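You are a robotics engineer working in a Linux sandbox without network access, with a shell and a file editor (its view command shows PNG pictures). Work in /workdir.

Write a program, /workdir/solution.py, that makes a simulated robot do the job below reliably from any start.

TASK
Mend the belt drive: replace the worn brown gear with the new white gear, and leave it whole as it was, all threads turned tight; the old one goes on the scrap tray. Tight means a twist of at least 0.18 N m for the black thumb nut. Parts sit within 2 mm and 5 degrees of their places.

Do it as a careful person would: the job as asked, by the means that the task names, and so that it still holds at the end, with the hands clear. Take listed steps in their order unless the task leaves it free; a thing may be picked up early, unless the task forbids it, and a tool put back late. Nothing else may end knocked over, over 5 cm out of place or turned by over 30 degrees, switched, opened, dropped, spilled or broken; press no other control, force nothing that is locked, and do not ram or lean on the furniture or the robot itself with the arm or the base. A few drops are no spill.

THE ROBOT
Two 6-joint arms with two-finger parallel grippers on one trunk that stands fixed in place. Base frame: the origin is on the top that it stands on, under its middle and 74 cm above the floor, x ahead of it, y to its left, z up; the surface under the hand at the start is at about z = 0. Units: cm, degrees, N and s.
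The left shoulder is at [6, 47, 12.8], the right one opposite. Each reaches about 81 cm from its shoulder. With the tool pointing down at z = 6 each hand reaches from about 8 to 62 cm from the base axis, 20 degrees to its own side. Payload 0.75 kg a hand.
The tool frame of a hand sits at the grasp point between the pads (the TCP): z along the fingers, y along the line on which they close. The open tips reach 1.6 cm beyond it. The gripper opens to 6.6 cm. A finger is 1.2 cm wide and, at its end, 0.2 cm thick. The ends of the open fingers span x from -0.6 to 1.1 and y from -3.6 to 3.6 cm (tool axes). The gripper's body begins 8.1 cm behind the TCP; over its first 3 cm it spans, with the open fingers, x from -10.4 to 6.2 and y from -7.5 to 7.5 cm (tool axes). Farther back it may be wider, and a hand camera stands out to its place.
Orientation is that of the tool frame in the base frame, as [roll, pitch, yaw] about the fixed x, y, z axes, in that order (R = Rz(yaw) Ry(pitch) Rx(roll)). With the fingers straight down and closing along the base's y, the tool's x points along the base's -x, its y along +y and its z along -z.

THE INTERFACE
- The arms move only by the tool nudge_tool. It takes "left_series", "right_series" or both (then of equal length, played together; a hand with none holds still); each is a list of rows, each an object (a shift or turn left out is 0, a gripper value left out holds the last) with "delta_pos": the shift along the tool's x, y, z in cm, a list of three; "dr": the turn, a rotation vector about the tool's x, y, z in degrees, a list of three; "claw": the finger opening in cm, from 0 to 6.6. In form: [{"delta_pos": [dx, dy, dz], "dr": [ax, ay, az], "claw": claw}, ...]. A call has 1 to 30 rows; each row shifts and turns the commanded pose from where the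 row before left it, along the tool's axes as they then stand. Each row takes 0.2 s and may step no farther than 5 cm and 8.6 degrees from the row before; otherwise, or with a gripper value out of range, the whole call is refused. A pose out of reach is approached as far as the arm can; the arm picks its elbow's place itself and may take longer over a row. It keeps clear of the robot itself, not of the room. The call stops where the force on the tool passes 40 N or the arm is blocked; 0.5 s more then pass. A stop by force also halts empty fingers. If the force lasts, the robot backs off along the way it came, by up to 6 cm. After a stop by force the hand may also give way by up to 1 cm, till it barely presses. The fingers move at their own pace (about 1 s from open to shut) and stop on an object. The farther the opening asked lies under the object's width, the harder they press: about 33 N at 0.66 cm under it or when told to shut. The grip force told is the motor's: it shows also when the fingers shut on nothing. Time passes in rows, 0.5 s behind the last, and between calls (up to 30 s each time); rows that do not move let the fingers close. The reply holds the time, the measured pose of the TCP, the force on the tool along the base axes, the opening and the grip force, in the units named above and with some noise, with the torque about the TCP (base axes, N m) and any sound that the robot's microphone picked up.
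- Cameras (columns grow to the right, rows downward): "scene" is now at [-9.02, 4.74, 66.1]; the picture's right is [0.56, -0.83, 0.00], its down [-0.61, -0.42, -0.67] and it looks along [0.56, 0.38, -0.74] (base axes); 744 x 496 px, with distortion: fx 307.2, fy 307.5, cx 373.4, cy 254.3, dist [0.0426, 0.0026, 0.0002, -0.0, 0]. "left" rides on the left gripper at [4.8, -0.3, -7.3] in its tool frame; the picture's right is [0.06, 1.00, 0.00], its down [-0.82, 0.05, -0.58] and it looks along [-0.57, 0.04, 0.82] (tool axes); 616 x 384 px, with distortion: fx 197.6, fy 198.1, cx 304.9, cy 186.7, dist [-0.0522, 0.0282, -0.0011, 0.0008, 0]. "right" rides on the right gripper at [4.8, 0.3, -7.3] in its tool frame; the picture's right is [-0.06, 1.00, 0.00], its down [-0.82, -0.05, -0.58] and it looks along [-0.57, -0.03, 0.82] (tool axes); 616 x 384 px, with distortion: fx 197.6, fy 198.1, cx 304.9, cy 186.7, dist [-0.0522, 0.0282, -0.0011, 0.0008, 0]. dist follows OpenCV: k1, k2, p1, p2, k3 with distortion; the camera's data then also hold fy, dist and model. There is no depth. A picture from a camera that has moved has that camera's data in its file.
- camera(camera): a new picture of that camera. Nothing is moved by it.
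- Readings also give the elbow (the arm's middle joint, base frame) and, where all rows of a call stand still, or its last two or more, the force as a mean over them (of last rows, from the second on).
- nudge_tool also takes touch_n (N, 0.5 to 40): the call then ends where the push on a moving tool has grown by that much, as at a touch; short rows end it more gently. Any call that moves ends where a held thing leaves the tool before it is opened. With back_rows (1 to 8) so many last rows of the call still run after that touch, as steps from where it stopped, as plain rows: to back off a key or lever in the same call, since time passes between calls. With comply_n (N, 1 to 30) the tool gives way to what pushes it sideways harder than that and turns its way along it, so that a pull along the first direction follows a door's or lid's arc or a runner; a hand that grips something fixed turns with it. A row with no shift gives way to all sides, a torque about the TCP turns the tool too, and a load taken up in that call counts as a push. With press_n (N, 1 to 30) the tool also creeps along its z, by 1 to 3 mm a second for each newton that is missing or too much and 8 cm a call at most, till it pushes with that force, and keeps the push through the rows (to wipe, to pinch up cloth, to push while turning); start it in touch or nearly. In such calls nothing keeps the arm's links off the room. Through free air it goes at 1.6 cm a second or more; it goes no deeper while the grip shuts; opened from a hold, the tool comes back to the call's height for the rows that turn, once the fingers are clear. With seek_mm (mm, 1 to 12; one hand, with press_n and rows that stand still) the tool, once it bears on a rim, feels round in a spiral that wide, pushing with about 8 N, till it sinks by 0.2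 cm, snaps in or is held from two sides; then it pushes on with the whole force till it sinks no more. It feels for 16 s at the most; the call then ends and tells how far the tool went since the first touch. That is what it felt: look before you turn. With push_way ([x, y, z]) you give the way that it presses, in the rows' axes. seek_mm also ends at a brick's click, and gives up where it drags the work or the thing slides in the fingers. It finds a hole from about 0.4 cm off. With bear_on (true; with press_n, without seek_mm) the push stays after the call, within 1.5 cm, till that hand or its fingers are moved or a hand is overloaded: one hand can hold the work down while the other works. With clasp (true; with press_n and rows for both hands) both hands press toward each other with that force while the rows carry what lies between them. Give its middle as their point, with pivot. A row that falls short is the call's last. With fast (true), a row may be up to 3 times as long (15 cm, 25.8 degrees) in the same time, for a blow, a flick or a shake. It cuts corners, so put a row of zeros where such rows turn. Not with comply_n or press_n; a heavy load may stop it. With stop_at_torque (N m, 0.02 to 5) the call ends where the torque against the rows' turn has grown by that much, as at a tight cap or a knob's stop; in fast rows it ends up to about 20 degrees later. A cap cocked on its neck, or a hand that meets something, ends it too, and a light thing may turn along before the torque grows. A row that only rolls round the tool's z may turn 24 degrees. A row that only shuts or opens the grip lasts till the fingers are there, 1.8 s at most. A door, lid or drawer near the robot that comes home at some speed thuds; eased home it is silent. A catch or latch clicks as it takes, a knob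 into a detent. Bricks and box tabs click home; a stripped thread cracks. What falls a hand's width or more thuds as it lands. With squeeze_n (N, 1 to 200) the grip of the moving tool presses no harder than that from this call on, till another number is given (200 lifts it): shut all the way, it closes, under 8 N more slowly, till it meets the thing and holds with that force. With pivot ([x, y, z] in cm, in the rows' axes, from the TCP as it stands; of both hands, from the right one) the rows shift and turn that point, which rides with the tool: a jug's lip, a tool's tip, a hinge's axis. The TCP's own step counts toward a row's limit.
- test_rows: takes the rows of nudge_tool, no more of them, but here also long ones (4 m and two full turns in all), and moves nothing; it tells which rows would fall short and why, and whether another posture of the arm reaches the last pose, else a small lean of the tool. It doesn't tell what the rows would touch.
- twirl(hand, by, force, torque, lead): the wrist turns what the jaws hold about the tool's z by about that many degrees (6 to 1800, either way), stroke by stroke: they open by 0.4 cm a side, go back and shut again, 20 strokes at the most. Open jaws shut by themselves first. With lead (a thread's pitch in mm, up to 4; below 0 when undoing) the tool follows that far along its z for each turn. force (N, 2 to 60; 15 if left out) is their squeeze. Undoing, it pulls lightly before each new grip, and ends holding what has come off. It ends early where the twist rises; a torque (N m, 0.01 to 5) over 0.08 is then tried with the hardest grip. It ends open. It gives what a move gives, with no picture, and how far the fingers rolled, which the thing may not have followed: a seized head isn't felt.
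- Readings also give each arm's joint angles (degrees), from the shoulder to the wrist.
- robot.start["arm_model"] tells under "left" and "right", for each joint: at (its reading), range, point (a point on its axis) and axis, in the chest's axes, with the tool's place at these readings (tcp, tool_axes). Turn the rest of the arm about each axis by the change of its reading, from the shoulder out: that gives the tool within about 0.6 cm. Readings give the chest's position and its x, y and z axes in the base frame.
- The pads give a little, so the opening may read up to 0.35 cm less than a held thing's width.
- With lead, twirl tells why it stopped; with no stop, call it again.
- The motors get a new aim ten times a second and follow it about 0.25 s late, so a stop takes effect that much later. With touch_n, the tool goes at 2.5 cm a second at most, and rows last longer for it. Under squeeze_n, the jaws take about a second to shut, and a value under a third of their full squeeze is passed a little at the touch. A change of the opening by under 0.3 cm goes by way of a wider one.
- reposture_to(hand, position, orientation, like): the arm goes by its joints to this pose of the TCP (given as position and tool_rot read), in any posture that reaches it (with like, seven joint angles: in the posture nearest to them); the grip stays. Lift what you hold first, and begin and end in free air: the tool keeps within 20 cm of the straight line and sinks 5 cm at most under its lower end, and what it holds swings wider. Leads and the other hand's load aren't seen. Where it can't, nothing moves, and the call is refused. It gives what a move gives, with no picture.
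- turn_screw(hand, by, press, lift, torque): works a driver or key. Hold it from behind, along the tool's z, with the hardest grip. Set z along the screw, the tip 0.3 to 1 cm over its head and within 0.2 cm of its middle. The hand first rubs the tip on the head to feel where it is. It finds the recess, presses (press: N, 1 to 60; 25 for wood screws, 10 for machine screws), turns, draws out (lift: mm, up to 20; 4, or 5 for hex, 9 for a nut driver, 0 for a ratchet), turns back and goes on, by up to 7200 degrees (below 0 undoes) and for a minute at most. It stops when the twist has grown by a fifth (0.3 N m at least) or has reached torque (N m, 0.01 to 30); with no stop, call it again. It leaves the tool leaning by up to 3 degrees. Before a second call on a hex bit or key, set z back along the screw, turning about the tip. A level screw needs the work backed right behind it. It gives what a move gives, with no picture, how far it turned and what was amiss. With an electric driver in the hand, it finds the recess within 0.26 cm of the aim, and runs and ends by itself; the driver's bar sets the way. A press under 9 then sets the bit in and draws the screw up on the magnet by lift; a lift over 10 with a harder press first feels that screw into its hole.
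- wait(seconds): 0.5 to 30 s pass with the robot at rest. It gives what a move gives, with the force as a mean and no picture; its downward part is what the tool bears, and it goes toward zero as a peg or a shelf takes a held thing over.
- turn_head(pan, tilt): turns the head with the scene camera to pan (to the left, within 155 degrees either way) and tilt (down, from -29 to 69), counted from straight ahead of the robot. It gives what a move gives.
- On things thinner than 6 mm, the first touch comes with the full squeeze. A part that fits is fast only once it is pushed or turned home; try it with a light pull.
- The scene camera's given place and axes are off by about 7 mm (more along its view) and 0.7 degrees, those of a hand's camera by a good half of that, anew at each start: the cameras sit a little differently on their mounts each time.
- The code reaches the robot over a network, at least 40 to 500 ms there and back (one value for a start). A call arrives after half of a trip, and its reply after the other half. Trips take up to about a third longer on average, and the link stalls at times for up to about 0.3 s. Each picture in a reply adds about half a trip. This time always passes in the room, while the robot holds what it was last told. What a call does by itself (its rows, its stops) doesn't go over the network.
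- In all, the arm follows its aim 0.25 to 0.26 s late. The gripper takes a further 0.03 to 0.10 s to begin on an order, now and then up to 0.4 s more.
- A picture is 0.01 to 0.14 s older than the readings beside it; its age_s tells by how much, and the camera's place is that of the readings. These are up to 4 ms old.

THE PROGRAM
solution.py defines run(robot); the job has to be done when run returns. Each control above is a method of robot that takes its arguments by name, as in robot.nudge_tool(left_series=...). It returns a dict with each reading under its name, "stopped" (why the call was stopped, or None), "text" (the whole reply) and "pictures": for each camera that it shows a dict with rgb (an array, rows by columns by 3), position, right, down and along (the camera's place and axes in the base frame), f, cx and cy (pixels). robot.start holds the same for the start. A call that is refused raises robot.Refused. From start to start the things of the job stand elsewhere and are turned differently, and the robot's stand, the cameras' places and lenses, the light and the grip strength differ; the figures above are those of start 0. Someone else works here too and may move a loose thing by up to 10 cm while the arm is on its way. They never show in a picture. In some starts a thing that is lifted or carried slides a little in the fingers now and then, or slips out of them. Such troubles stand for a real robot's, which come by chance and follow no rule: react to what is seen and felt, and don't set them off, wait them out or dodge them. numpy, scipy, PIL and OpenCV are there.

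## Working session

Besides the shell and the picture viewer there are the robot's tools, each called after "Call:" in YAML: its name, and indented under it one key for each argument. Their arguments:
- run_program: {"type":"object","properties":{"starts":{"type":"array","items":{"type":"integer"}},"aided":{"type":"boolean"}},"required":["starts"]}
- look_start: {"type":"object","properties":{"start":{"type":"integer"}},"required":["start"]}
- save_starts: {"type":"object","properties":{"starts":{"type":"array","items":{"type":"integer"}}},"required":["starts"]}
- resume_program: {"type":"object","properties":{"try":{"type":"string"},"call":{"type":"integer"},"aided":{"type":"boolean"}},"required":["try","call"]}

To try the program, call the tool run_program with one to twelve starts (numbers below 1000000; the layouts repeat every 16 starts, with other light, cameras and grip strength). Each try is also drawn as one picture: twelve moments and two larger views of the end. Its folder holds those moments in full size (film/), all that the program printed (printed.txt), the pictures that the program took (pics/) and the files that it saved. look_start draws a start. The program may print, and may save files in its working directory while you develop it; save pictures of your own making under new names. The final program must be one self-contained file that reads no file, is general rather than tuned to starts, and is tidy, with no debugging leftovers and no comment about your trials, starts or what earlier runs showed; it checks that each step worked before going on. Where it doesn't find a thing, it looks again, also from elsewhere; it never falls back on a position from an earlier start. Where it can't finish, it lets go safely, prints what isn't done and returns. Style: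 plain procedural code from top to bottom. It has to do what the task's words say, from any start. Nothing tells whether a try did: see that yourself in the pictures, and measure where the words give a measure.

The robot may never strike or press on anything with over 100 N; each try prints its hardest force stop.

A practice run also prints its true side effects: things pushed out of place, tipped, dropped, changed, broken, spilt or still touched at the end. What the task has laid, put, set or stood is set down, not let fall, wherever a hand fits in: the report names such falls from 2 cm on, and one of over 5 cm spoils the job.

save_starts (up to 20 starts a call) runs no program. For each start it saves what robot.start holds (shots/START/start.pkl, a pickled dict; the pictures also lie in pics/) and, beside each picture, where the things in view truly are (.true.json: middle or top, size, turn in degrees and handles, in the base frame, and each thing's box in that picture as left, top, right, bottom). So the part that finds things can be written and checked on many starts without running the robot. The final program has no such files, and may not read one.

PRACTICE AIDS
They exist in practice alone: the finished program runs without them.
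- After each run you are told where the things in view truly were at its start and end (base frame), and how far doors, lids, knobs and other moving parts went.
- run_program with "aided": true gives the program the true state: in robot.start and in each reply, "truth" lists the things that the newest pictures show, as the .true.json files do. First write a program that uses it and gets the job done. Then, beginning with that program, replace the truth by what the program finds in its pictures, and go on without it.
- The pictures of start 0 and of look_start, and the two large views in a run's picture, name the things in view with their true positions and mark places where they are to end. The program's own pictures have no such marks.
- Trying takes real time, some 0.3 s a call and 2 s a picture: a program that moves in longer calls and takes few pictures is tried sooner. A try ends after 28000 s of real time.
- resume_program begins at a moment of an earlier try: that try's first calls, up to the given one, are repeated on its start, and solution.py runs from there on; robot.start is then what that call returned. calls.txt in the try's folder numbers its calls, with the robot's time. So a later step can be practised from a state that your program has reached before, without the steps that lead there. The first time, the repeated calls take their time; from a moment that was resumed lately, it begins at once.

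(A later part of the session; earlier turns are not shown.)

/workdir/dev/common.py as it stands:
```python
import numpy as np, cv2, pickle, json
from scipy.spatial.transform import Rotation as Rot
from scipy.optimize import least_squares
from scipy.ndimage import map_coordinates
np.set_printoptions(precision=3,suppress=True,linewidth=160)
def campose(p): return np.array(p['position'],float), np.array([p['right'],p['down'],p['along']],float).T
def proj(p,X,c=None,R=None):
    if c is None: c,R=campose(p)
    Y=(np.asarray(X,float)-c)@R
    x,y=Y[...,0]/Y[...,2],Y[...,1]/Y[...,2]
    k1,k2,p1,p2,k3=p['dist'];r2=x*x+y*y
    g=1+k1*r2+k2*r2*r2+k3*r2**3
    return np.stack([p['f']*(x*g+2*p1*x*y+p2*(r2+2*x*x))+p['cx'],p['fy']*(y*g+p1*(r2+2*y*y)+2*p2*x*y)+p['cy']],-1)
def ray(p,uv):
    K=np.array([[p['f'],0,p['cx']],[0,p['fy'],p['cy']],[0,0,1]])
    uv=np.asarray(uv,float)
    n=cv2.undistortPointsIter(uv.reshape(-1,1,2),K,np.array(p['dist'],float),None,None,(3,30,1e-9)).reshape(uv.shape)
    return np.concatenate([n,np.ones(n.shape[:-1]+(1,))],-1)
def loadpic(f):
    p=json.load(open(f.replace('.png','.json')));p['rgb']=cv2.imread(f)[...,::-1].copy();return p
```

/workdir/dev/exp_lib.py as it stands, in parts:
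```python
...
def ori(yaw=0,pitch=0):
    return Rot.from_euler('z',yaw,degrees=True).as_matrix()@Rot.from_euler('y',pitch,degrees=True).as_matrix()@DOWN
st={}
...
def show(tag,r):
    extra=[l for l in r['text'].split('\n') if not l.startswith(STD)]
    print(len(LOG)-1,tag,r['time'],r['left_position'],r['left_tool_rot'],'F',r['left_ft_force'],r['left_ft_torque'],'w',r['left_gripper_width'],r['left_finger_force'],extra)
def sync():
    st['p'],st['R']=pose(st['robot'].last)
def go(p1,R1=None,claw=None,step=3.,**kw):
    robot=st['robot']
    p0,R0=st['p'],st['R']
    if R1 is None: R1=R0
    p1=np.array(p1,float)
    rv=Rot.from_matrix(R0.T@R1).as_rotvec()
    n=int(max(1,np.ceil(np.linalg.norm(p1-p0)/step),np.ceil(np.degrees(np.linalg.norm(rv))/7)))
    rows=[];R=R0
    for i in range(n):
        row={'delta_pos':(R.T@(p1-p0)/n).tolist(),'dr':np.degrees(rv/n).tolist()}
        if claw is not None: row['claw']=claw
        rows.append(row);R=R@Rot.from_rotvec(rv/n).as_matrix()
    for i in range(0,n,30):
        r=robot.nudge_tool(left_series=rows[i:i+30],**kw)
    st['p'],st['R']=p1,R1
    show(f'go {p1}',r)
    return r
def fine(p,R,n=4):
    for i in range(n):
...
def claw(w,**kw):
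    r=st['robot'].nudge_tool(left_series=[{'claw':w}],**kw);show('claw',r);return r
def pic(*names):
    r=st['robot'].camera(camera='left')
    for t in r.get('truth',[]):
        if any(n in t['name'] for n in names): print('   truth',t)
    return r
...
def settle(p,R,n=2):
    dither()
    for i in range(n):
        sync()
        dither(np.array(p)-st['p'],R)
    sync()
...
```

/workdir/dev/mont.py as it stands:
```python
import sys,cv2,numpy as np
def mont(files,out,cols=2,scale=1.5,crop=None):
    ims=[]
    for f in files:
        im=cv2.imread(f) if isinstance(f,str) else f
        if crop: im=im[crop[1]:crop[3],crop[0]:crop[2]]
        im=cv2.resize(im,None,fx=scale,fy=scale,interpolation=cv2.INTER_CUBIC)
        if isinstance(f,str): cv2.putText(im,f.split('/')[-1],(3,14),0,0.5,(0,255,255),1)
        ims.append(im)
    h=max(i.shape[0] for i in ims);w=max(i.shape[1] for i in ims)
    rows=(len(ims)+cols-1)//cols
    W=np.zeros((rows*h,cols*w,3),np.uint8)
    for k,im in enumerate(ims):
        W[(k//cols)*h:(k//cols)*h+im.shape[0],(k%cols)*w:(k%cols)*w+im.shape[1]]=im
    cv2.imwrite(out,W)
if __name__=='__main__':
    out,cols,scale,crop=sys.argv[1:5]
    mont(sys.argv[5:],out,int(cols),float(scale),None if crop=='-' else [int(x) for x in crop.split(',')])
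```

```bash
cd /workdir; ls -ld --time-style=full-iso runs/004*/film.png; grep -v truth runs/004_start0/printed.txt | sed -n '8,22p;62,92p' | cut -c1-170; P=runs/004_start0/pics; f=($P/*left.png); echo ${#f[@]}; n=${#f[@]}; python3 dev/mont.py tmp/a.png 2 2 80,0,530,230 ${f[@]:n-10:1} ${f[@]:n-8:3} ${f[@]:n-4:4}
```

```text
-rw-r--r-- 1 agent agent 1155874 1970-01-01 00:00:00.000000000 +0000 runs/004_start0/film.png
-rw-r--r-- 1 agent agent 1166925 1970-01-01 00:00:00.000000000 +0000 runs/004_start1/film.png
-rw-r--r-- 1 agent agent 1145574 1970-01-01 00:00:00.000000000 +0000 runs/004_start3/film.png
-rw-r--r-- 1 agent agent 1219155 1970-01-01 00:00:00.000000000 +0000 runs/004_start6/film.png
     [20.0, -330.0] [25.5, -14.0, 0.0, 127.7, -0.1, 66.2, -153.6]
9 claw 17.7 [29.5, 35.84, 11.31] [180.0, -0.1, 0.5] F [-1.6, 0.5, 3.1] [0.07, -0.12, -0.02] w 2.44 33.1 []
10 roll 20.9 [29.53, 35.88, 11.38] [-179.7, 0.1, -60.3] F [-3.7, 2.4, 0.7] [0.01, -0.52, 0.0] w 2.44 33.1 []
     [320.0, -30.0] [25.5, -14.0, 0.0, 127.6, -0.3, 66.3, 145.3]
11 go [29.5  35.87 12.24] 21.7 [29.54, 35.89, 11.41] [-179.9, 0.4, -60.1] F [2.8, -0.8, -25.2] [-0.24, -0.42, -0.05] w 2.44 33.4 []
12 go [29.5  35.87 11.42] 22.4 [29.54, 35.89, 11.4] [-179.9, 0.4, -60.1] F [0.9, 0.8, 0.2] [-0.02, 0.47, -0.02] w 2.44 32.9 []
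13 claw 23.4 [29.6, 35.81, 11.39] [-179.8, 0.2, -60.0] F [5.7, -1.9, 2.9] [0.19, 0.29, 0.02] w 3.68 0.3 []
14 roll 26.6 [29.56, 35.78, 11.36] [-179.9, 0.0, 0.9] F [4.8, -1.5, -0.4] [-0.14, -0.13, 0.04] w 3.68 0.1 []
     [20.0, -330.0] [25.6, -13.8, 0.0, 127.4, -0.1, 66.4, -153.6]
15 claw 27.6 [29.55, 35.84, 11.36] [-179.7, 0.0, 0.7] F [5.6, -1.6, -0.5] [-0.01, 0.18, 0.05] w 2.44 32.9 []
16 roll 30.8 [29.55, 35.86, 11.41] [-179.9, 0.1, -60.4] F [-1.5, 0.5, 0.5] [-0.09, -0.53, -0.02] w 2.44 32.7 []
     [320.0, -30.0] [25.4, -14.0, 0.0, 127.5, -0.1, 66.4, 145.0]
17 go [29.5  35.87 12.32] 31.5 [29.56, 35.86, 11.45] [180.0, 0.2, -60.3] F [4.1, -1.6, -26.4] [-0.22, -0.47, -0.06] w 2.44 33.4 []
18 go [29.5  35.87 11.51] 32.3 [29.56, 35.86, 11.44] [180.0, 0.2, -60.3] F [0.9, -0.4, -0.2] [0.05, 0.32, -0.01] w 2.43 33.0 []
19 claw 33.3 [29.55, 35.83, 11.43] [-179.9, 0.3, -59.7] F [1.8, 0.8, 1.7] [-0.05, 0.1, 0.0] w 3.63 0.0 []
49 claw 83.8 [29.55, 35.92, 11.83] [-179.9, 0.3, -59.6] F [0.6, 0.4, 1.0] [-0.09, 0.12, 0.04] w 3.61 0.0 []
50 roll 87.0 [29.52, 35.8, 11.81] [-179.8, 0.0, 0.9] F [2.6, -0.3, -0.3] [-0.16, -0.16, 0.01] w 3.61 0.1 []
     [20.0, -330.0] [25.6, -14.2, 0.0, 126.9, -0.2, 67.4, -153.5]
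51 claw 88.0 [29.47, 35.83, 11.81] [-179.7, 0.2, 0.4] F [1.4, -1.4, 0.5] [0.0, -0.28, -0.01] w 2.38 32.5 []
52 roll 91.1 [29.54, 35.88, 11.84] [-179.8, 0.3, -60.2] F [2.0, 0.7, 0.1] [0.02, -0.3, -0.06] w 2.38 33.4 []
     [320.0, -30.0] [25.4, -14.3, 0.0, 126.9, -0.3, 67.5, 145.2]
53 go [29.5  35.87 12.82] 91.9 [29.49, 35.94, 12.3] [179.8, 0.6, -60.0] F [4.1, -0.3, -7.6] [-0.14, -0.37, -0.01] w 2.38 33.1 []
55 go [29.5  35.87 15.82] 93.0 [29.42, 35.88, 15.37] [179.6, 0.7, -60.0] F [0.6, 0.5, -7.4] [-0.05, -0.35, -0.03] w 2.38 32.8 []
57 roll 94.9 [29.46, 35.83, 15.57] [179.6, -0.6, -179.5] F [2.4, -1.6, -0.4] [0.1, 0.09, 0.0] w 2.38 33.0 []
     [200.0, -150.0] [25.5, -16.4, 0.0, 121.3, -0.1, 75.8, 26.0]
59 go [29.5  35.87 17.  ] 95.8 [29.33, 35.89, 16.4] [179.4, -1.0, -179.7] F [0.7, 0.0, -6.9] [-0.15, -0.32, 0.0] w 2.38 33.8 []
60 go [20. 34. 17.] 97.2 [20.28, 33.82, 17.01] [-180.0, 0.1, -179.8] F [5.9, -4.5, 2.0] [-0.26, -0.21, -0.01] w 2.38 32.9 []
61 go [20. 34.  4.] 98.7 [20.09, 33.75, 4.3] [-179.9, 0.2, -179.9] F [1.0, -2.9, 4.5] [0.1, 0.22, 0.08] w 2.38 33.6 []
62 dither [20. 34.  4.] 101.5 [20.11, 33.97, 3.99] [179.8, 0.2, 180.0] F [0.2, 0.8, 2.8] [0.21, 0.29, 0.02] w 2.38 32.5 []
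63 dither [20. 34.  4.] 104.3 [19.94, 34.02, 3.97] [-179.9, 0.0, 179.9] F [0.8, -0.8, -0.6] [-0.08, -0.16, -0.05] w 2.38 32.9 []
64 go [20.  34.   1.5] 106.2 [20.17, 33.83, 1.91] [-179.7, 0.2, 179.9] F [-5.1, 1.6, 24.2] [0.38, 0.25, -0.04] w 2.38 32.7 []
65 claw 108.1 [20.18, 33.82, 1.93] [-179.6, 0.2, 179.7] F [-3.1, 0.4, -0.2] [-0.04, -0.12, -0.03] w 4.0 0.2 []
66 go [20. 34.  5.] 109.0 [19.74, 34.22, 4.66] [-180.0, -0.3, 179.7] F [-0.2, 0.3, -7.0] [-0.15, -0.25, -0.08] w 4.0 0.1 []
68 go [20. 34. 17.] 110.7 [19.6, 34.19, 16.4] [179.9, -0.4, 180.0] F [0.9, 0.6, -6.5] [-0.3, -0.21, -0.01] w 4.0 0.0 []
69 go [29.5 35.8 17. ] 112.1 [28.92, 35.88, 16.64] [179.8, -0.4, 179.9] F [-7.6, 2.9, -1.6] [0.23, 0.28, -0.03] w 4.0 0.1 []
70 go [29.5 35.8 13. ] 113.1 [29.48, 35.64, 13.15] [-179.7, 0.4, 179.8] F [1.0, -0.9, 4.0] [0.2, 0.19, -0.03] w 4.0 0.0 []
72 go [29.5 35.8 17. ] 114.2 [29.29, 35.77, 16.28] [179.8, -0.7, 179.8] F [0.6, -1.1, -6.4] [-0.04, -0.28, -0.01] w 4.0 0.1 []
73 go [29.5 18.2 17. ] 115.9 [29.28, 18.4, 16.8] [179.9, 0.0, 179.8] F [-6.2, 7.8, -4.4] [-0.33, -0.15, 0.03] w 4.0 0.0 []
74 go [29.5 18.2 14.3] 116.7 [29.49, 18.14, 14.53] [-179.8, 0.2, 179.9] F [1.9, -1.9, 4.3] [0.15, 0.23, 0.04] w 4.0 0.1 []
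75 dither [29.5 18.2 14.3] 119.5 [29.42, 18.35, 14.0] [179.4, -0.2, -180.0] F [-4.7, 5.8, -0.9] [0.26, 0.16, -0.02] w 4.0 0.0 []
76 dither [29.5 18.2 14.3] 122.3 [29.54, 18.11, 14.19] [-179.9, -0.1, -179.9] F [-1.1, 1.2, -2.3] [-0.22, -0.27, -0.03] w 4.0 0.1 []
77 go [29.5 18.2 11.6] 123.5 [29.58, 18.03, 12.15] [-179.5, 0.3, -179.9] F [0.0, -1.7, 5.5] [0.26, 0.16, -0.06] w 4.0 0.1 []
78 dither [29.5 18.2 11.6] 126.2 [29.54, 18.12, 11.89] [-179.7, 0.2, -179.8] F [-3.9, 4.2, -0.4] [-0.23, -0.27, -0.04] w 4.0 0.0 []
79 dither [29.5 18.2 11.3] 129.0 [29.51, 18.24, 11.29] [180.0, 0.0, 179.9] F [-2.7, 4.2, -0.3] [-0.28, -0.28, 0.0] w 4.0 0.1 []
81 roll 131.5 [29.57, 18.24, 11.26] [-180.0, 0.0, -19.6] F [-2.8, 3.5, -1.3] [-0.2, -0.26, -0.04] w 4.0 0.0 []
     [20.0, -320.0] [50.7, 6.2, 0.0, 104.8, 0.0, 69.0, -148.9]
43
```

View /workdir/tmp/a.png

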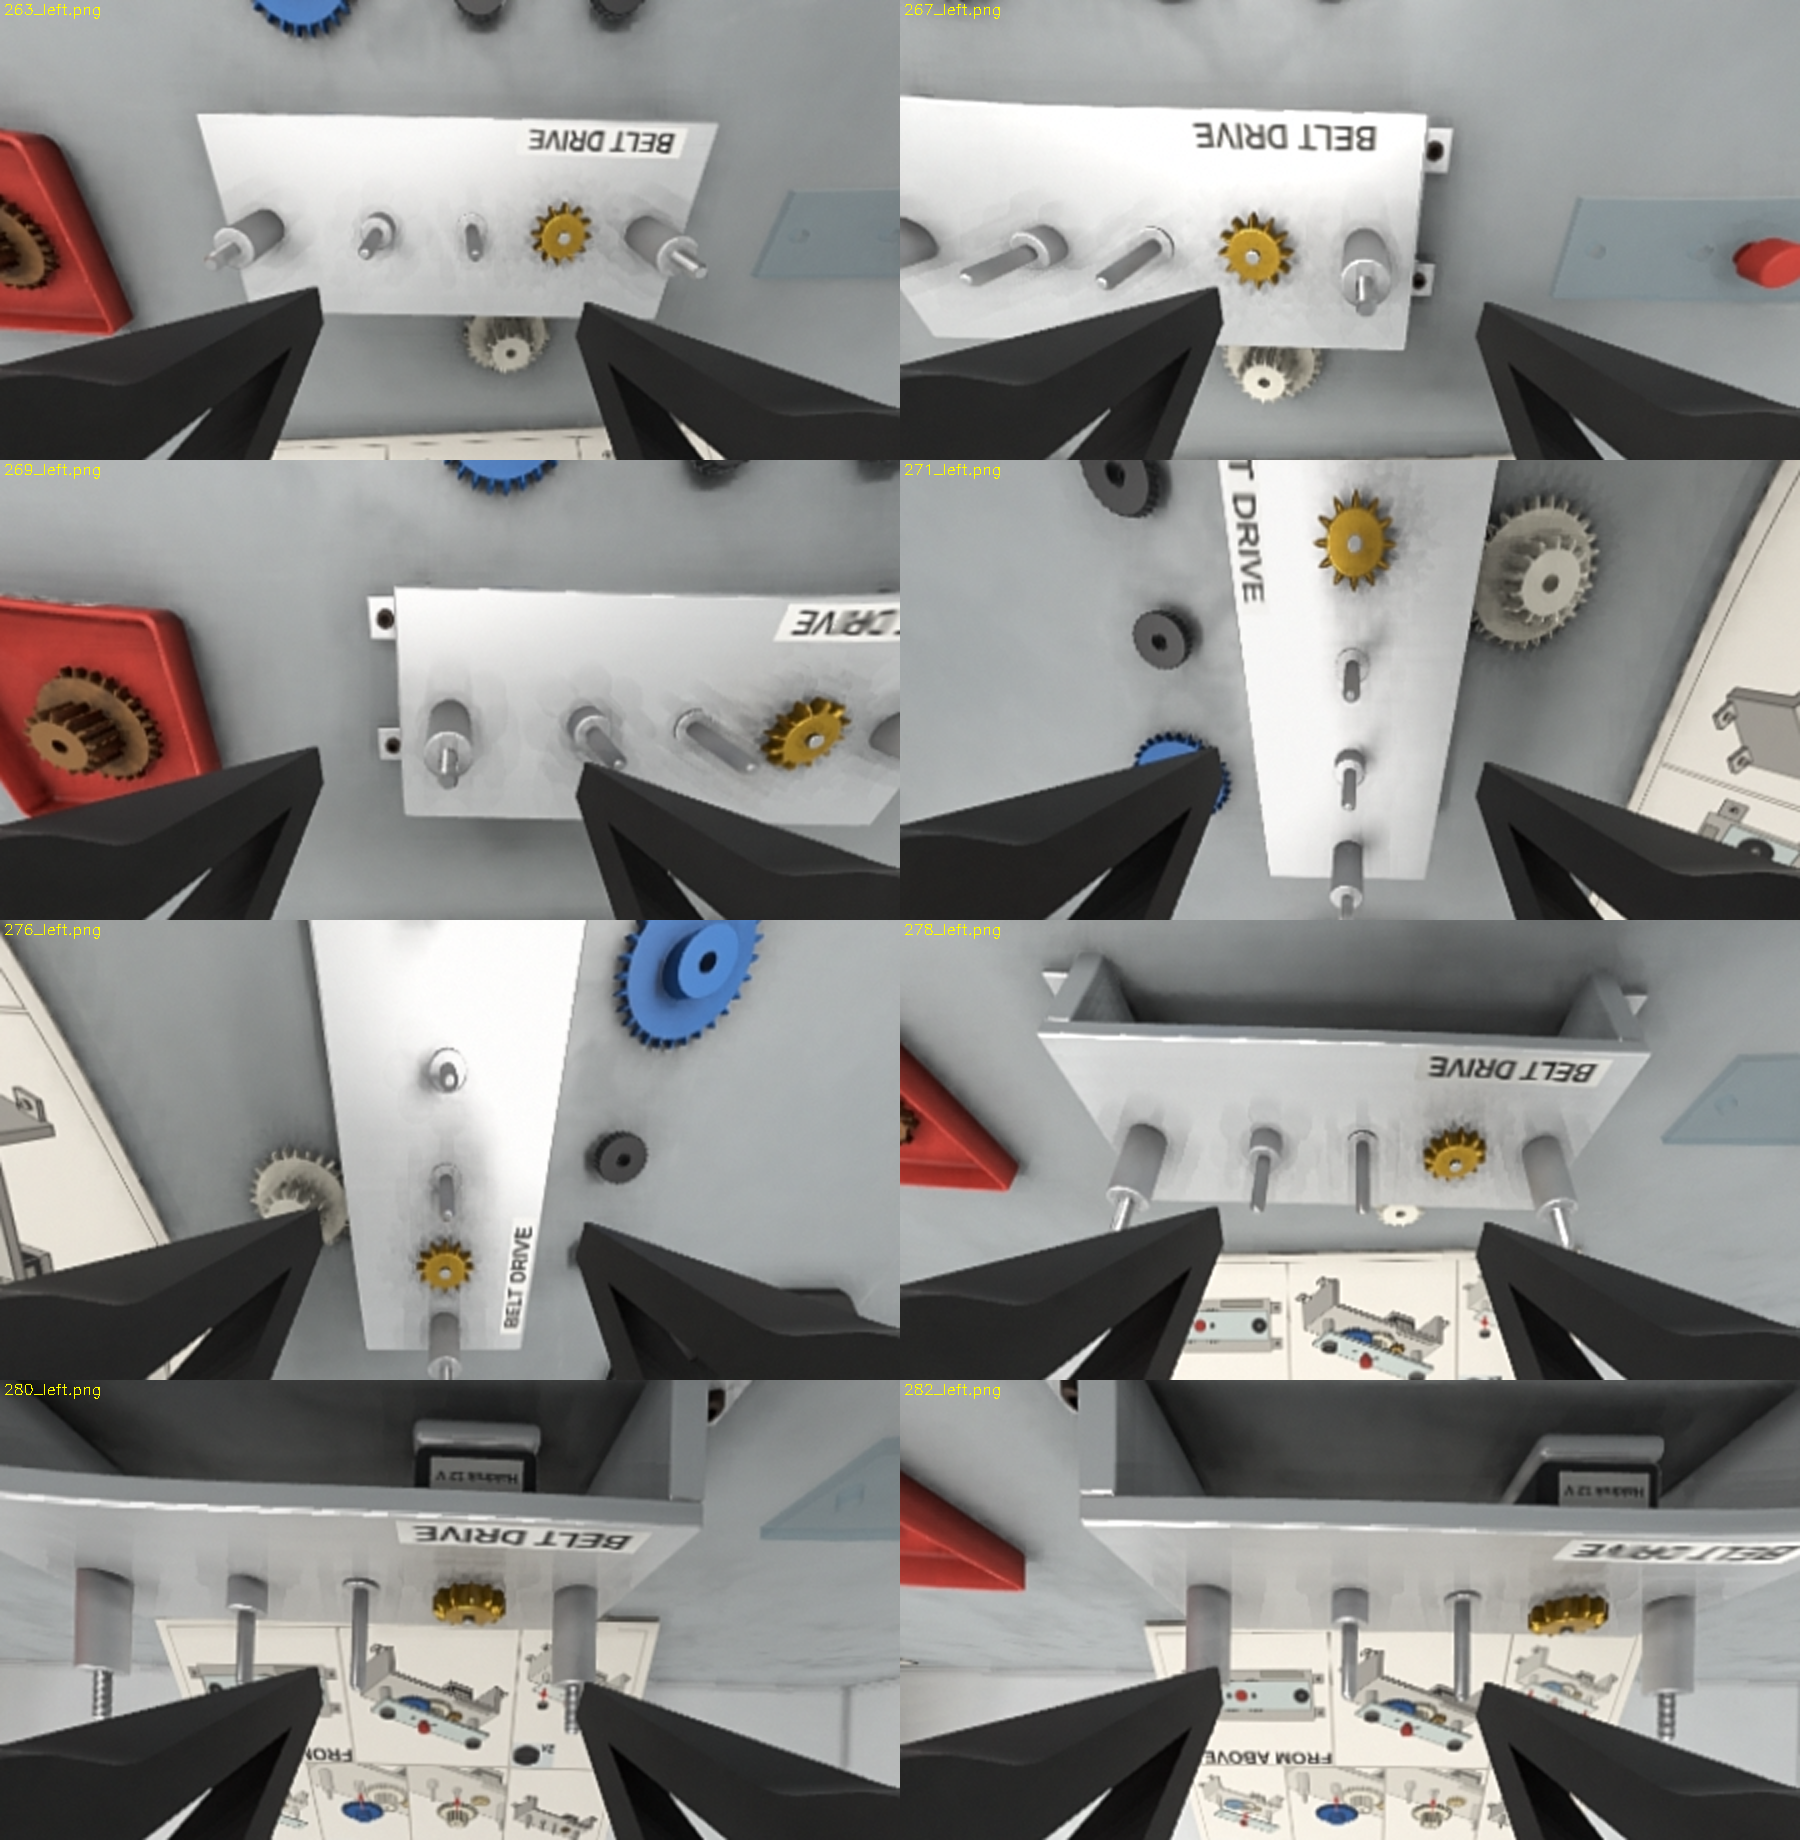

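```bash
cd /workdir && P=runs/004_start0/pics; f=($P/*left.png); python3 dev/mont.py tmp/a.png 3 1.35 80,10,530,230 ${f[4]} ${f[5]} ${f[6]} ${f[10]} ${f[14]} ${f[16]} ${f[18]} ${f[19]} ${f[21]} ${f[23]} ${f[26]} ${f[28]} ${f[31]} $(for s in 1 3 6; do g=(runs/004_start$s/pics/*left.png); echo ${g[5]} ${g[7]}; done)  ${g[8]} ${g[9]}
```

```text
(no output)
```

View /workdir/tmp/a.png

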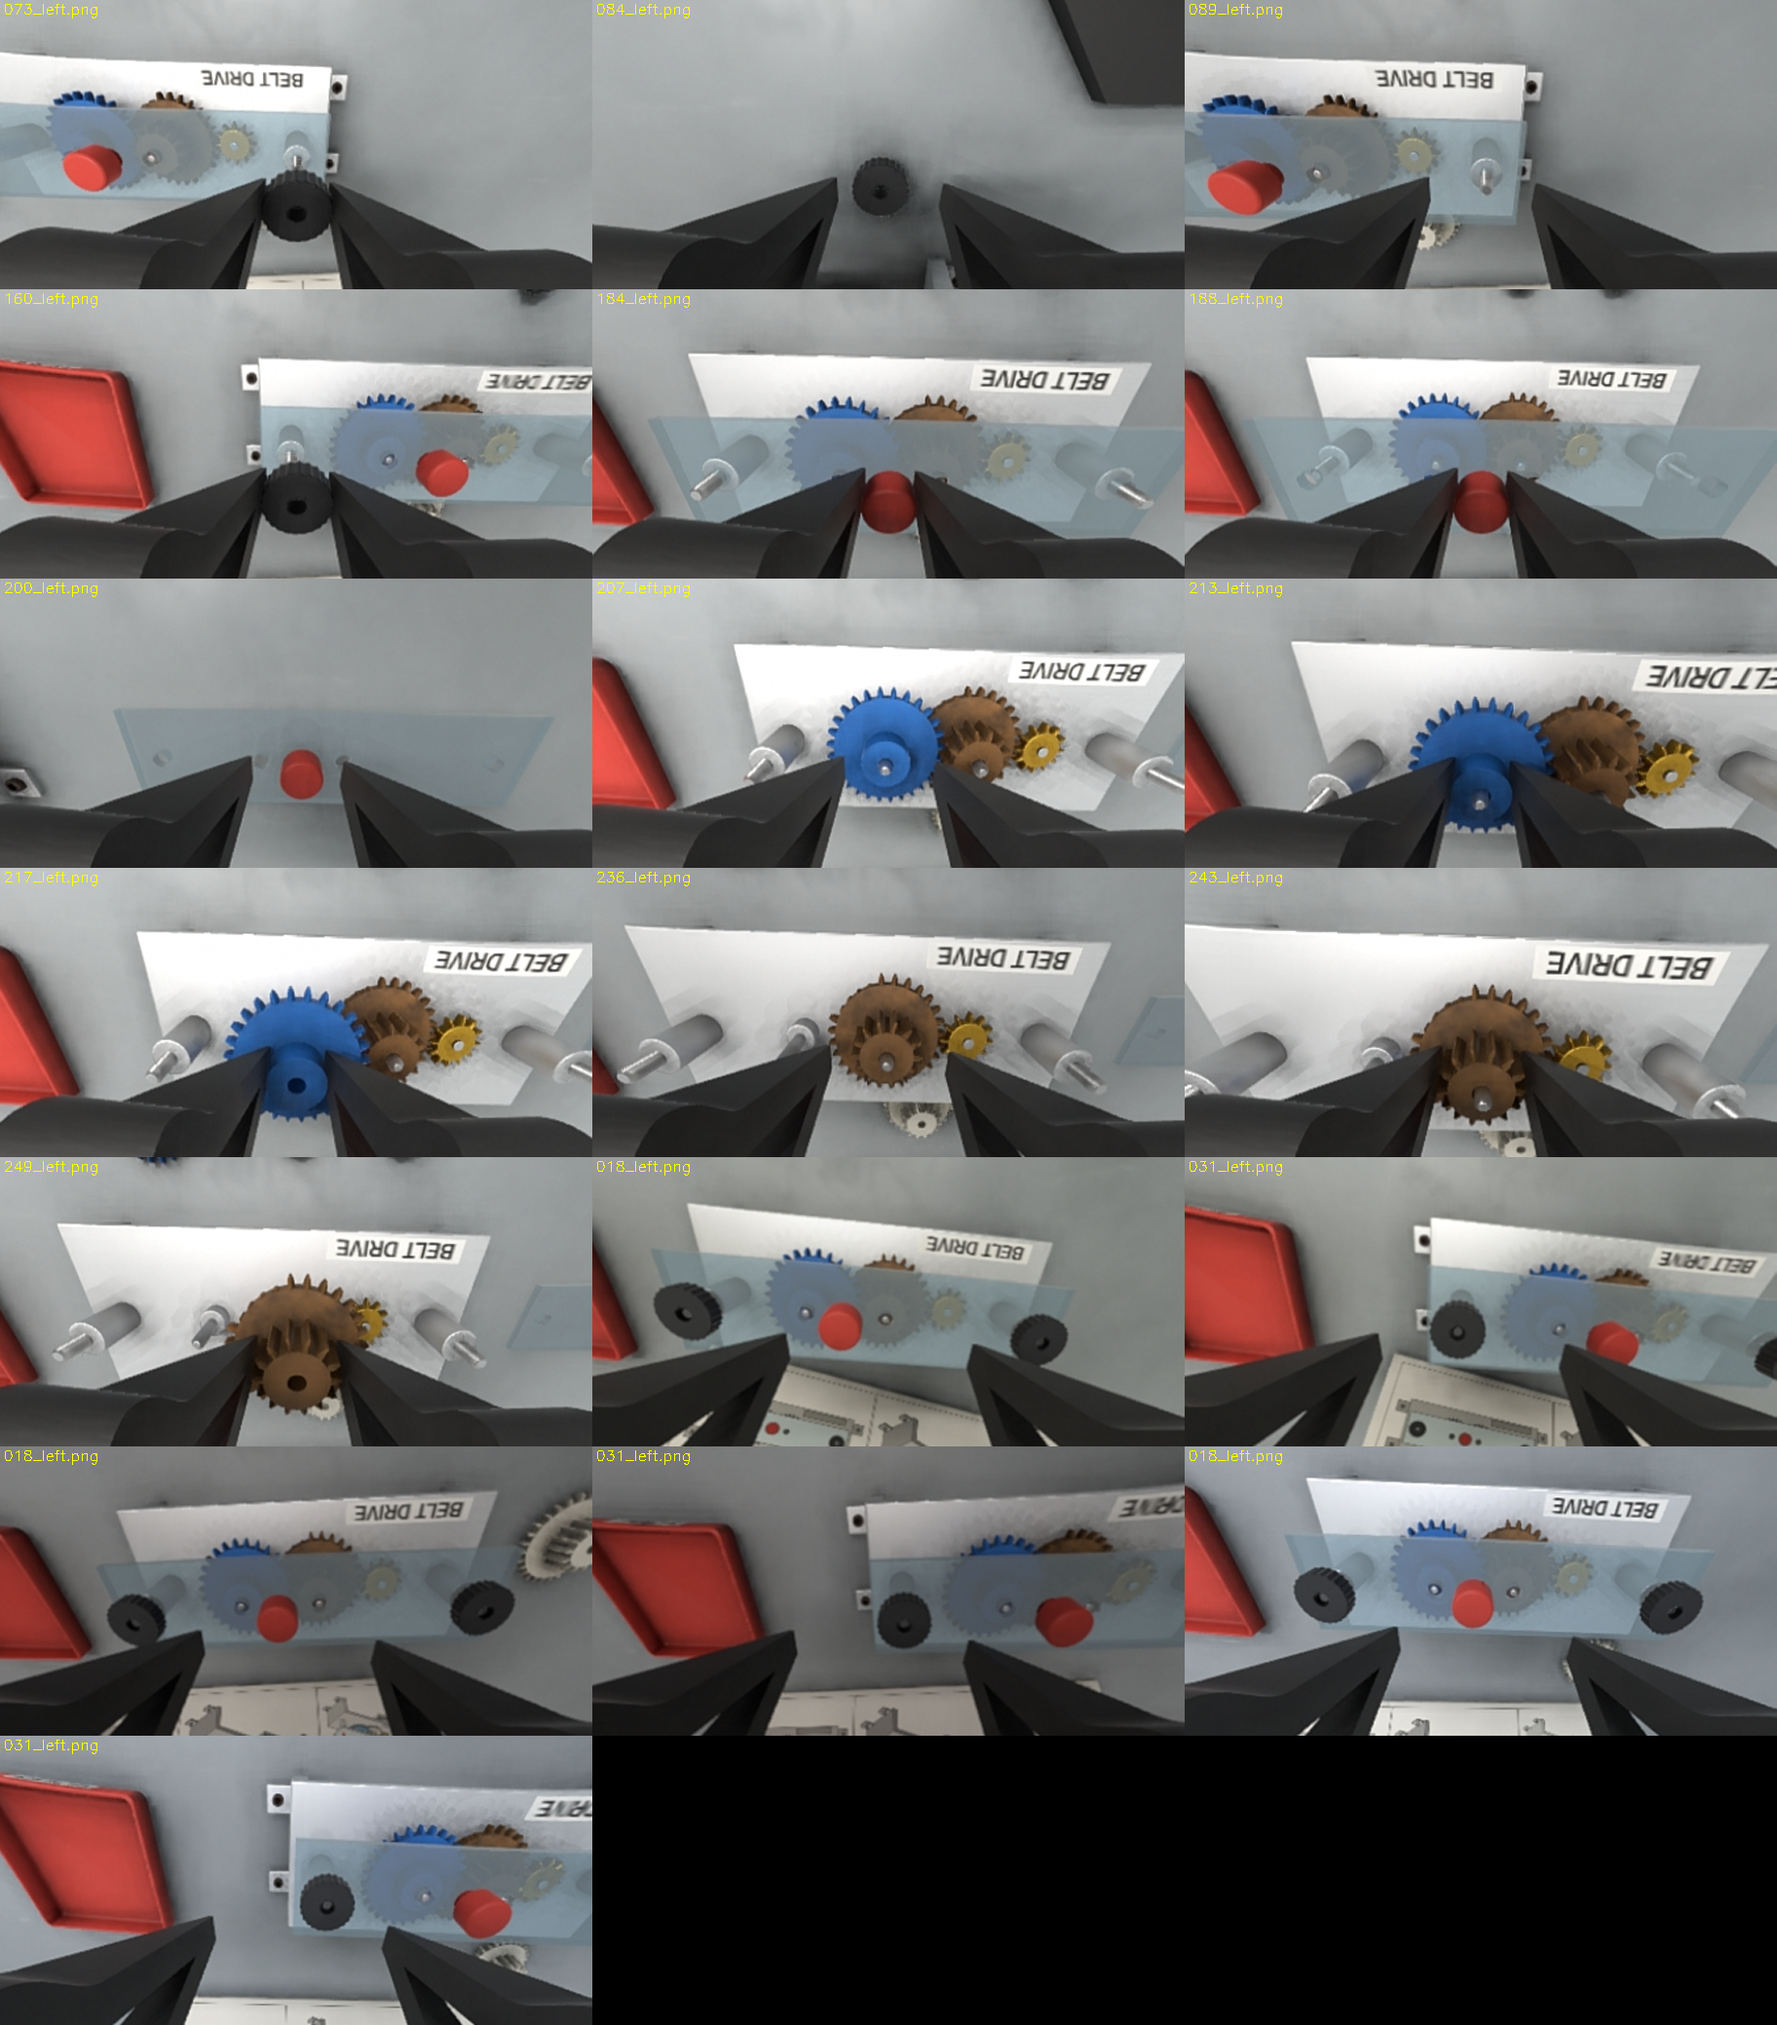

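```bash
cd /workdir
sed -i "s/^    print(len(LOG)-1,tag/    say(len(LOG)-1,tag/; s/print('   truth',t)/say('   truth',t['name'],t['centre'],t['yaw'],t['tilt'])/" dev/exp_lib.py
cat >> dev/exp_lib.py <<'EOF'
def say(*a):
    with open('say.txt','a') as f: print(*a,file=f)
Z=np.array([0,0,1.])
def roll(deg,step=23.9,**kw):
    n=int(np.ceil(abs(deg)/step))
    r=st['robot'].nudge_tool(left_series=[{'dr':[0,0,deg/n]}]*n,**kw);show('roll',r)
    st['R']=st['R']@Rot.from_euler('z',deg,degrees=True).as_matrix()
    return r
EOF
cat > tmp/e.py <<'EOF'
def take(p,w,name):
    go(np.r_[st['p'][:2],17]);go(np.r_[p[:2],17],ori(),claw=w);go(p+3*Z);settle(p+3*Z,ori(),1);pic();go(p+.3*Z,step=1);settle(p,ori(),1);pic();claw(0);pic()
    go(p+5*Z,step=1);pic(name);go(np.r_[p[:2],17])
def insert(p,depth,name,yaw=0):
    go(np.r_[p[:2],17]);go(p+(depth+1)*Z);settle(p+(depth+.7)*Z,ori(yaw),2);pic(name)
    q=st['p'].copy()
    for z in np.arange(q[2]-.4,p[2]-.9,-.4):
        r=go(np.r_[q[:2],z],step=.2)
        if r['left_ft_force'][2]>16: break
    pic(name)
    roll(8);roll(-16);roll(8);pic(name)
def main(robot):
    c=np.array([29.5,27,0])
    claw(6.6)
    for p in [[20,33.9,1.5],[19.1,19.9,2.2]]:
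        p=np.array(p)
        go(np.r_[p[:2],17],ori());go(p+4*Z,ori());pic();go(p+2*Z,ori(-90));pic();go(p+[0,2,3],ori(-90,-35));pic();go(p+5*Z,ori(-90));go(np.r_[p[:2],17],ori())
    p=np.array([37.6,30.7,3])
    go(np.r_[p[:2],17],ori());go(p+[1,0,7],ori(-70));pic();go(p+[1,3,4],ori(-90,-25));pic();go(p+[1,0,7],ori(-70));go(np.r_[p[:2],17],ori())
    take(np.array([37.6,30.7,2.9]),4.5,'white');insert(c+[0,.8,8.3],3.8,'white');claw(4.5);go(st['p']+4*Z);pic('white')
    take(np.array([19.1,19.9,2.7]),3.5,'blue');insert(c+[0,-3.5,9.1],2.8,'blue');claw(3.5);go(st['p']+4*Z);pic('blue','white')
    take(np.array([30.5,55.05,3.0]),3.5,'cover');insert(c+[0,-1.35,11.7],1.6,'cover',-1);claw(3.5);go(st['p']+4*Z);pic('cover')
    take(np.array([20,33.9,2.0]),4,'nut');insert(c+[0,8.8,11.9],.5,'nut')
EOF
cat dev/exp_lib.py tmp/e.py > solution.py
```

```text
(no output)
```

Call:
resume_program:
  try: "004_start0"
  call: 244
  aided: true

```text
start 0: the program crashed; ended at 411 s after 31 calls; force stops 1, the hardest at 50 N; side effects: none; picture: runs/005_start0/film.png
truly, at the start (base frame, cm): white gear middle [37.6, 30.7, 1.5], turned -112.0 degrees; blue gear middle [29.5, 23.5, 7.5], turned -90.0 degrees; gear cover middle [29.5, 27.0, 10.1], turned -90.0 degrees; black thumb nut middle [29.5, 35.8, 10.0], turned -90.0 degrees; black thumb nut middle [29.5, 18.2, 10.0], turned -90.0 degrees; worn brown gear middle [29.5, 27.8, 6.9], turned -90.0 degrees; scrap tray top [31.5, 0.0, 0.4], turned -93.0 degrees; feeder leaflet middle [57.4, -54.0, 13.3], turned -90.0 degrees; drive leaflet middle [56.4, 27.8, 13.3], turned -86.0 degrees; green sensor middle [26.5, -19.5, 2.8], turned -90.0 degrees; sensor stand middle [26.5, -19.5, 0.9], turned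 -90.0 degrees
truly, at the end (base frame, cm): white gear middle [37.6, 30.7, 1.5], turned -112.0 degrees; blue gear middle [19.1, 19.9, 1.1], turned -90.0 degrees; gear cover middle [30.5, 56.4, 1.4], turned -89.0 degrees; black thumb nut middle [20.0, 33.9, 0.8], turned 18.0 degrees; black thumb nut middle [20.1, 27.9, 0.8], turned 44.0 degrees; worn brown gear middle [31.7, -0.1, 1.9], turned -90.0 degrees; scrap tray top [31.5, 0.0, 0.4], turned -93.0 degrees; drive leaflet middle [56.4, 27.8, 13.3], turned -86.0 degrees; feeder leaflet middle [57.4, -54.0, 13.3], turned -90.0 degrees; green sensor middle [26.5, -19.5, 2.8], turned -90.0 degrees; scrap tray middle [31.5, 0.0, 1.1], turned -93.0 degrees; sensor stand middle [26.5, -19.5, 0.9], turned -90.0 degrees
Traceback (most recent call last):
  File "solution.py", line 57, in run
    try: main(robot)
         ~~~~^^^^^^^
  File "solution.py", line 110, in main
    take(np.array([37.6,30.7,2.9]),4.5,'white');insert(c+[0,.8,8.3],3.8,'white');claw(4.5);go(st['p']+4*Z);pic('white')
    ~~~~^^^^^^^^^^^^^^^^^^^^^^^^^^^^^^^^^^^^^^^
  File "solution.py", line 92, in take
    go(np.r_[st['p'][:2],17]);go(np.r_[p[:2],17],ori(),claw=w);go(p+3*Z);settle(p+3*Z,ori(),1);pic();go(p+.3*Z,step=1);settle(p,ori(),1);pic();claw(0);pic()
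                                                                         ~~~~~~^^^^^^^^^^^^^^^
  File "solution.py", line 79, in settle
    dither(np.array(p)-st['p'],R)
    ~~~~~~^^^^^^^^^^^^^^^^^^^^^^^
  File "solution.py", line 73, in dither
    r=robot.nudge_tool(left_series=rows);st['p'],st['R']=p1,R1
  File "solution.py", line 9, in f
    o=getattr(s.r,n)(**k); LOG.append((n,k,o))
Refused: row 1 steps farther than a row can; nothing moved
```

```bash
cd /workdir; tail -9 runs/005_start0/say.txt | cut -c1-330; P=runs/005_start0/pics; f=($P/*left.png); n=${#f[@]}; python3 dev/mont.py tmp/a.png 4 3 230,50,390,210 ${f[@]:n-8:8}; ls runs/005_start0/film
```

```text
20 go [37.6 30.7 17. ] 395.9 [21.33, 35.4, 19.97] [174.3, 12.3, -123.3] F [5.1, -5.0, 2.2] [-0.27, -0.13, -0.04] w 6.58 0.1 ['stops so far: 1, the hardest at 50 N']
21 go [38.6 30.7 10. ] 398.8 [22.02, 38.2, 13.62] [166.7, -0.8, 167.3] F [0.5, -1.7, 4.6] [0.24, 0.18, 0.08] w 6.58 0.0 ['stops so far: 1, the hardest at 50 N']
23 go [38.6 33.7  7. ] 400.5 [19.74, 40.54, 10.89] [167.1, 18.7, 143.2] F [2.6, -1.2, 4.8] [0.17, 0.26, 0.11] w 6.58 0.0 ['stops so far: 1, the hardest at 50 N']
25 go [38.6 30.7 10. ] 402.3 [21.86, 38.39, 13.16] [166.3, -1.2, 166.9] F [-3.9, 4.4, -3.7] [-0.17, -0.31, -0.12] w 6.58 0.0 ['stops so far: 1, the hardest at 50 N']
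26 go [37.6 30.7 17. ] 405.1 [21.3, 36.03, 19.68] [173.6, 12.4, -123.7] F [0.8, 1.5, -5.9] [-0.21, -0.27, -0.1] w 6.58 0.1 ['stops so far: 1, the hardest at 50 N']
27 go [37.6 30.7 17. ] 405.9 [21.28, 36.0, 19.7] [173.6, 12.4, -123.7] F [1.0, 0.8, -5.9] [-0.2, -0.26, -0.13] w 6.58 0.0 ['stops so far: 1, the hardest at 50 N']
28 go [37.6 30.7 17. ] 406.9 [21.24, 35.95, 19.73] [173.7, 12.5, -123.2] F [-1.4, 2.9, -5.0] [-0.11, -0.01, -0.01] w 4.48 0.1 ['stops so far: 1, the hardest at 50 N']
29 go [37.6 30.7  5.9] 408.2 [21.82, 38.22, 9.51] [174.4, 12.1, -123.0] F [0.6, -1.2, 5.3] [0.11, 0.23, 0.12] w 4.48 0.0 ['stops so far: 1, the hardest at 50 N']
30 dither [37.6 30.7  5.9] 411.0 [21.72, 38.4, 9.13] [174.2, 12.2, -123.3] F [3.4, -3.7, 0.3] [-0.08, -0.06, -0.02] w 4.48 0.0 ['stops so far: 1, the hardest at 50 N']
00_0s.png
01_27s.png
02_51s.png
03_68s.png
04_93s.png
05_117s.png
06_146s.png
07_184s.png
08_229s.png
09_273s.png
10_337s.png
11_411s.png
```

View /workdir/tmp/a.png

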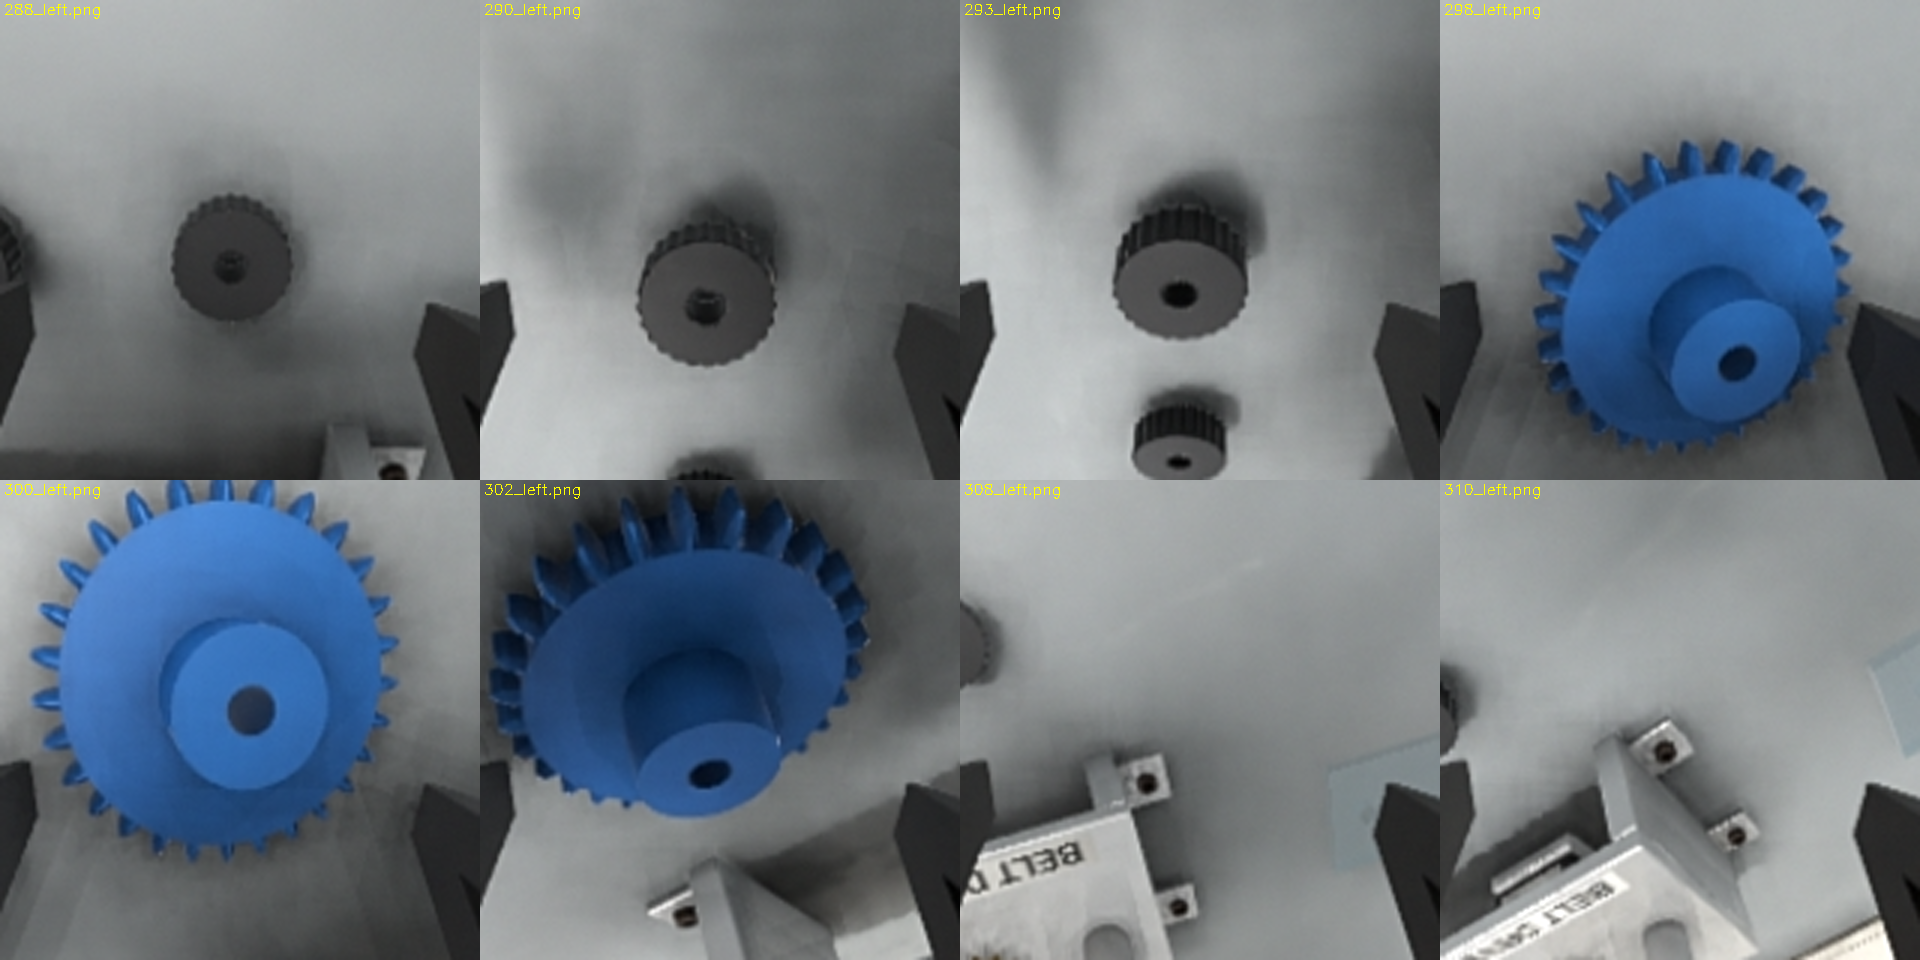

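```bash
cd /workdir && sed -n '9,13p' runs/005_start0/say.txt | cut -c1-400; python3 - <<'EOF'
s=open('tmp/e.py').read()
a=s.index("    for p in [[20,33.9");b=s.index("    take(np.array([37.6")
s=s[:a]+"    claw(4.5);go([42.4,30.7,17]);go([42.4,30.7,6]);pic();go([42.4,34.7,6]);pic();go([40,27.7,6]);pic()\n"+s[b:]
open('tmp/e.py','w').write(s)
s=open('dev/exp_lib.py').read()
s=s.replace("    show(f'go {p1}',r)\n","    show(f'go {p1}',r)\n    if r['stopped']: sync()\n")
open('dev/exp_lib.py','w').write(s)
EOF
cat dev/exp_lib.py tmp/e.py > solution.py
```

```text
12 go [19.1 19.9  6.2] 384.6 [19.2, 18.46, 2.61] [163.6, -0.1, 179.5] F [-1.5, -0.2, 33.2] [-0.47, 0.27, 0.1] w 6.4 0.3 []
14 go [19.1 19.9  4.2] 387.0 [20.85, 18.17, 2.44] [167.5, -6.5, 146.8] F [1.3, -6.4, 29.2] [-0.87, -1.51, 1.4] w 6.51 0.0 ['stops so far: 1, the hardest at 50 N', 'stopped in row 9 (left hand): the force on the tool passed its limit at 50 N (the readings are from after the stop); the commanded pose is now the measured one']
16 go [19.1 21.9  5.2] 388.9 [19.5, 18.86, 3.51] [165.0, 27.9, 140.0] F [1.6, -9.4, -3.1] [0.24, -0.08, 0.22] w 6.58 0.1 ['stops so far: 1, the hardest at 50 N']
18 go [19.1 19.9  7.2] 390.5 [20.85, 17.54, 5.45] [167.3, -5.4, 147.8] F [-2.7, 9.0, -0.8] [-0.24, -0.13, -0.06] w 6.58 0.1 ['stops so far: 1, the hardest at 50 N']
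19 go [19.1 19.9 17. ] 393.7 [20.63, 15.26, 14.05] [172.9, 13.2, -123.7] F [0.7, -0.7, -7.3] [-0.3, -0.14, -0.06] w 6.58 0.1 ['stops so far: 1, the hardest at 50 N']
```

Call:
resume_program:
  try: "004_start0"
  call: 244
  aided: true

```text
start 0: the program ran to its end; ended at 563 s after 156 calls; force stops 0; side effects: drive nut1 is still touched; picture: runs/006_start0/film.png
truly, at the start (base frame, cm): white gear middle [37.6, 30.7, 1.5], turned -112.0 degrees; blue gear middle [29.5, 23.5, 7.5], turned -90.0 degrees; gear cover middle [29.5, 27.0, 10.1], turned -90.0 degrees; black thumb nut middle [29.5, 35.8, 10.0], turned -90.0 degrees; black thumb nut middle [29.5, 18.2, 10.0], turned -90.0 degrees; worn brown gear middle [29.5, 27.8, 6.9], turned -90.0 degrees; scrap tray top [31.5, 0.0, 0.4], turned -93.0 degrees; feeder leaflet middle [57.4, -54.0, 13.3], turned -90.0 degrees; drive leaflet middle [56.4, 27.8, 13.3], turned -86.0 degrees; green sensor middle [26.5, -19.5, 2.8], turned -90.0 degrees; sensor stand middle [26.5, -19.5, 0.9], turned -90.0 degrees
truly, at the end (base frame, cm): white gear middle [29.4, 27.8, 6.9], turned -119.0 degrees; blue gear middle [29.5, 23.5, 7.5], turned -89.0 degrees; gear cover middle [29.5, 26.9, 10.1], turned -91.0 degrees; black thumb nut middle [29.9, 35.6, 11.2], turned 15.0 degrees; black thumb nut middle [20.1, 27.9, 0.8], turned 44.0 degrees; worn brown gear middle [31.7, -0.1, 1.9], turned -90.0 degrees; scrap tray top [31.5, 0.0, 0.4], turned -93.0 degrees; drive leaflet middle [56.4, 27.8, 13.3], turned -86.0 degrees; feeder leaflet middle [57.4, -54.0, 13.3], turned -90.0 degrees; scrap tray middle [31.5, 0.0, 1.1], turned -93.0 degrees; green sensor middle [26.5, -19.5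, 2.8], turned -90.0 degrees; sensor stand middle [26.5, -19.5, 0.9], turned -90.0 degrees
```

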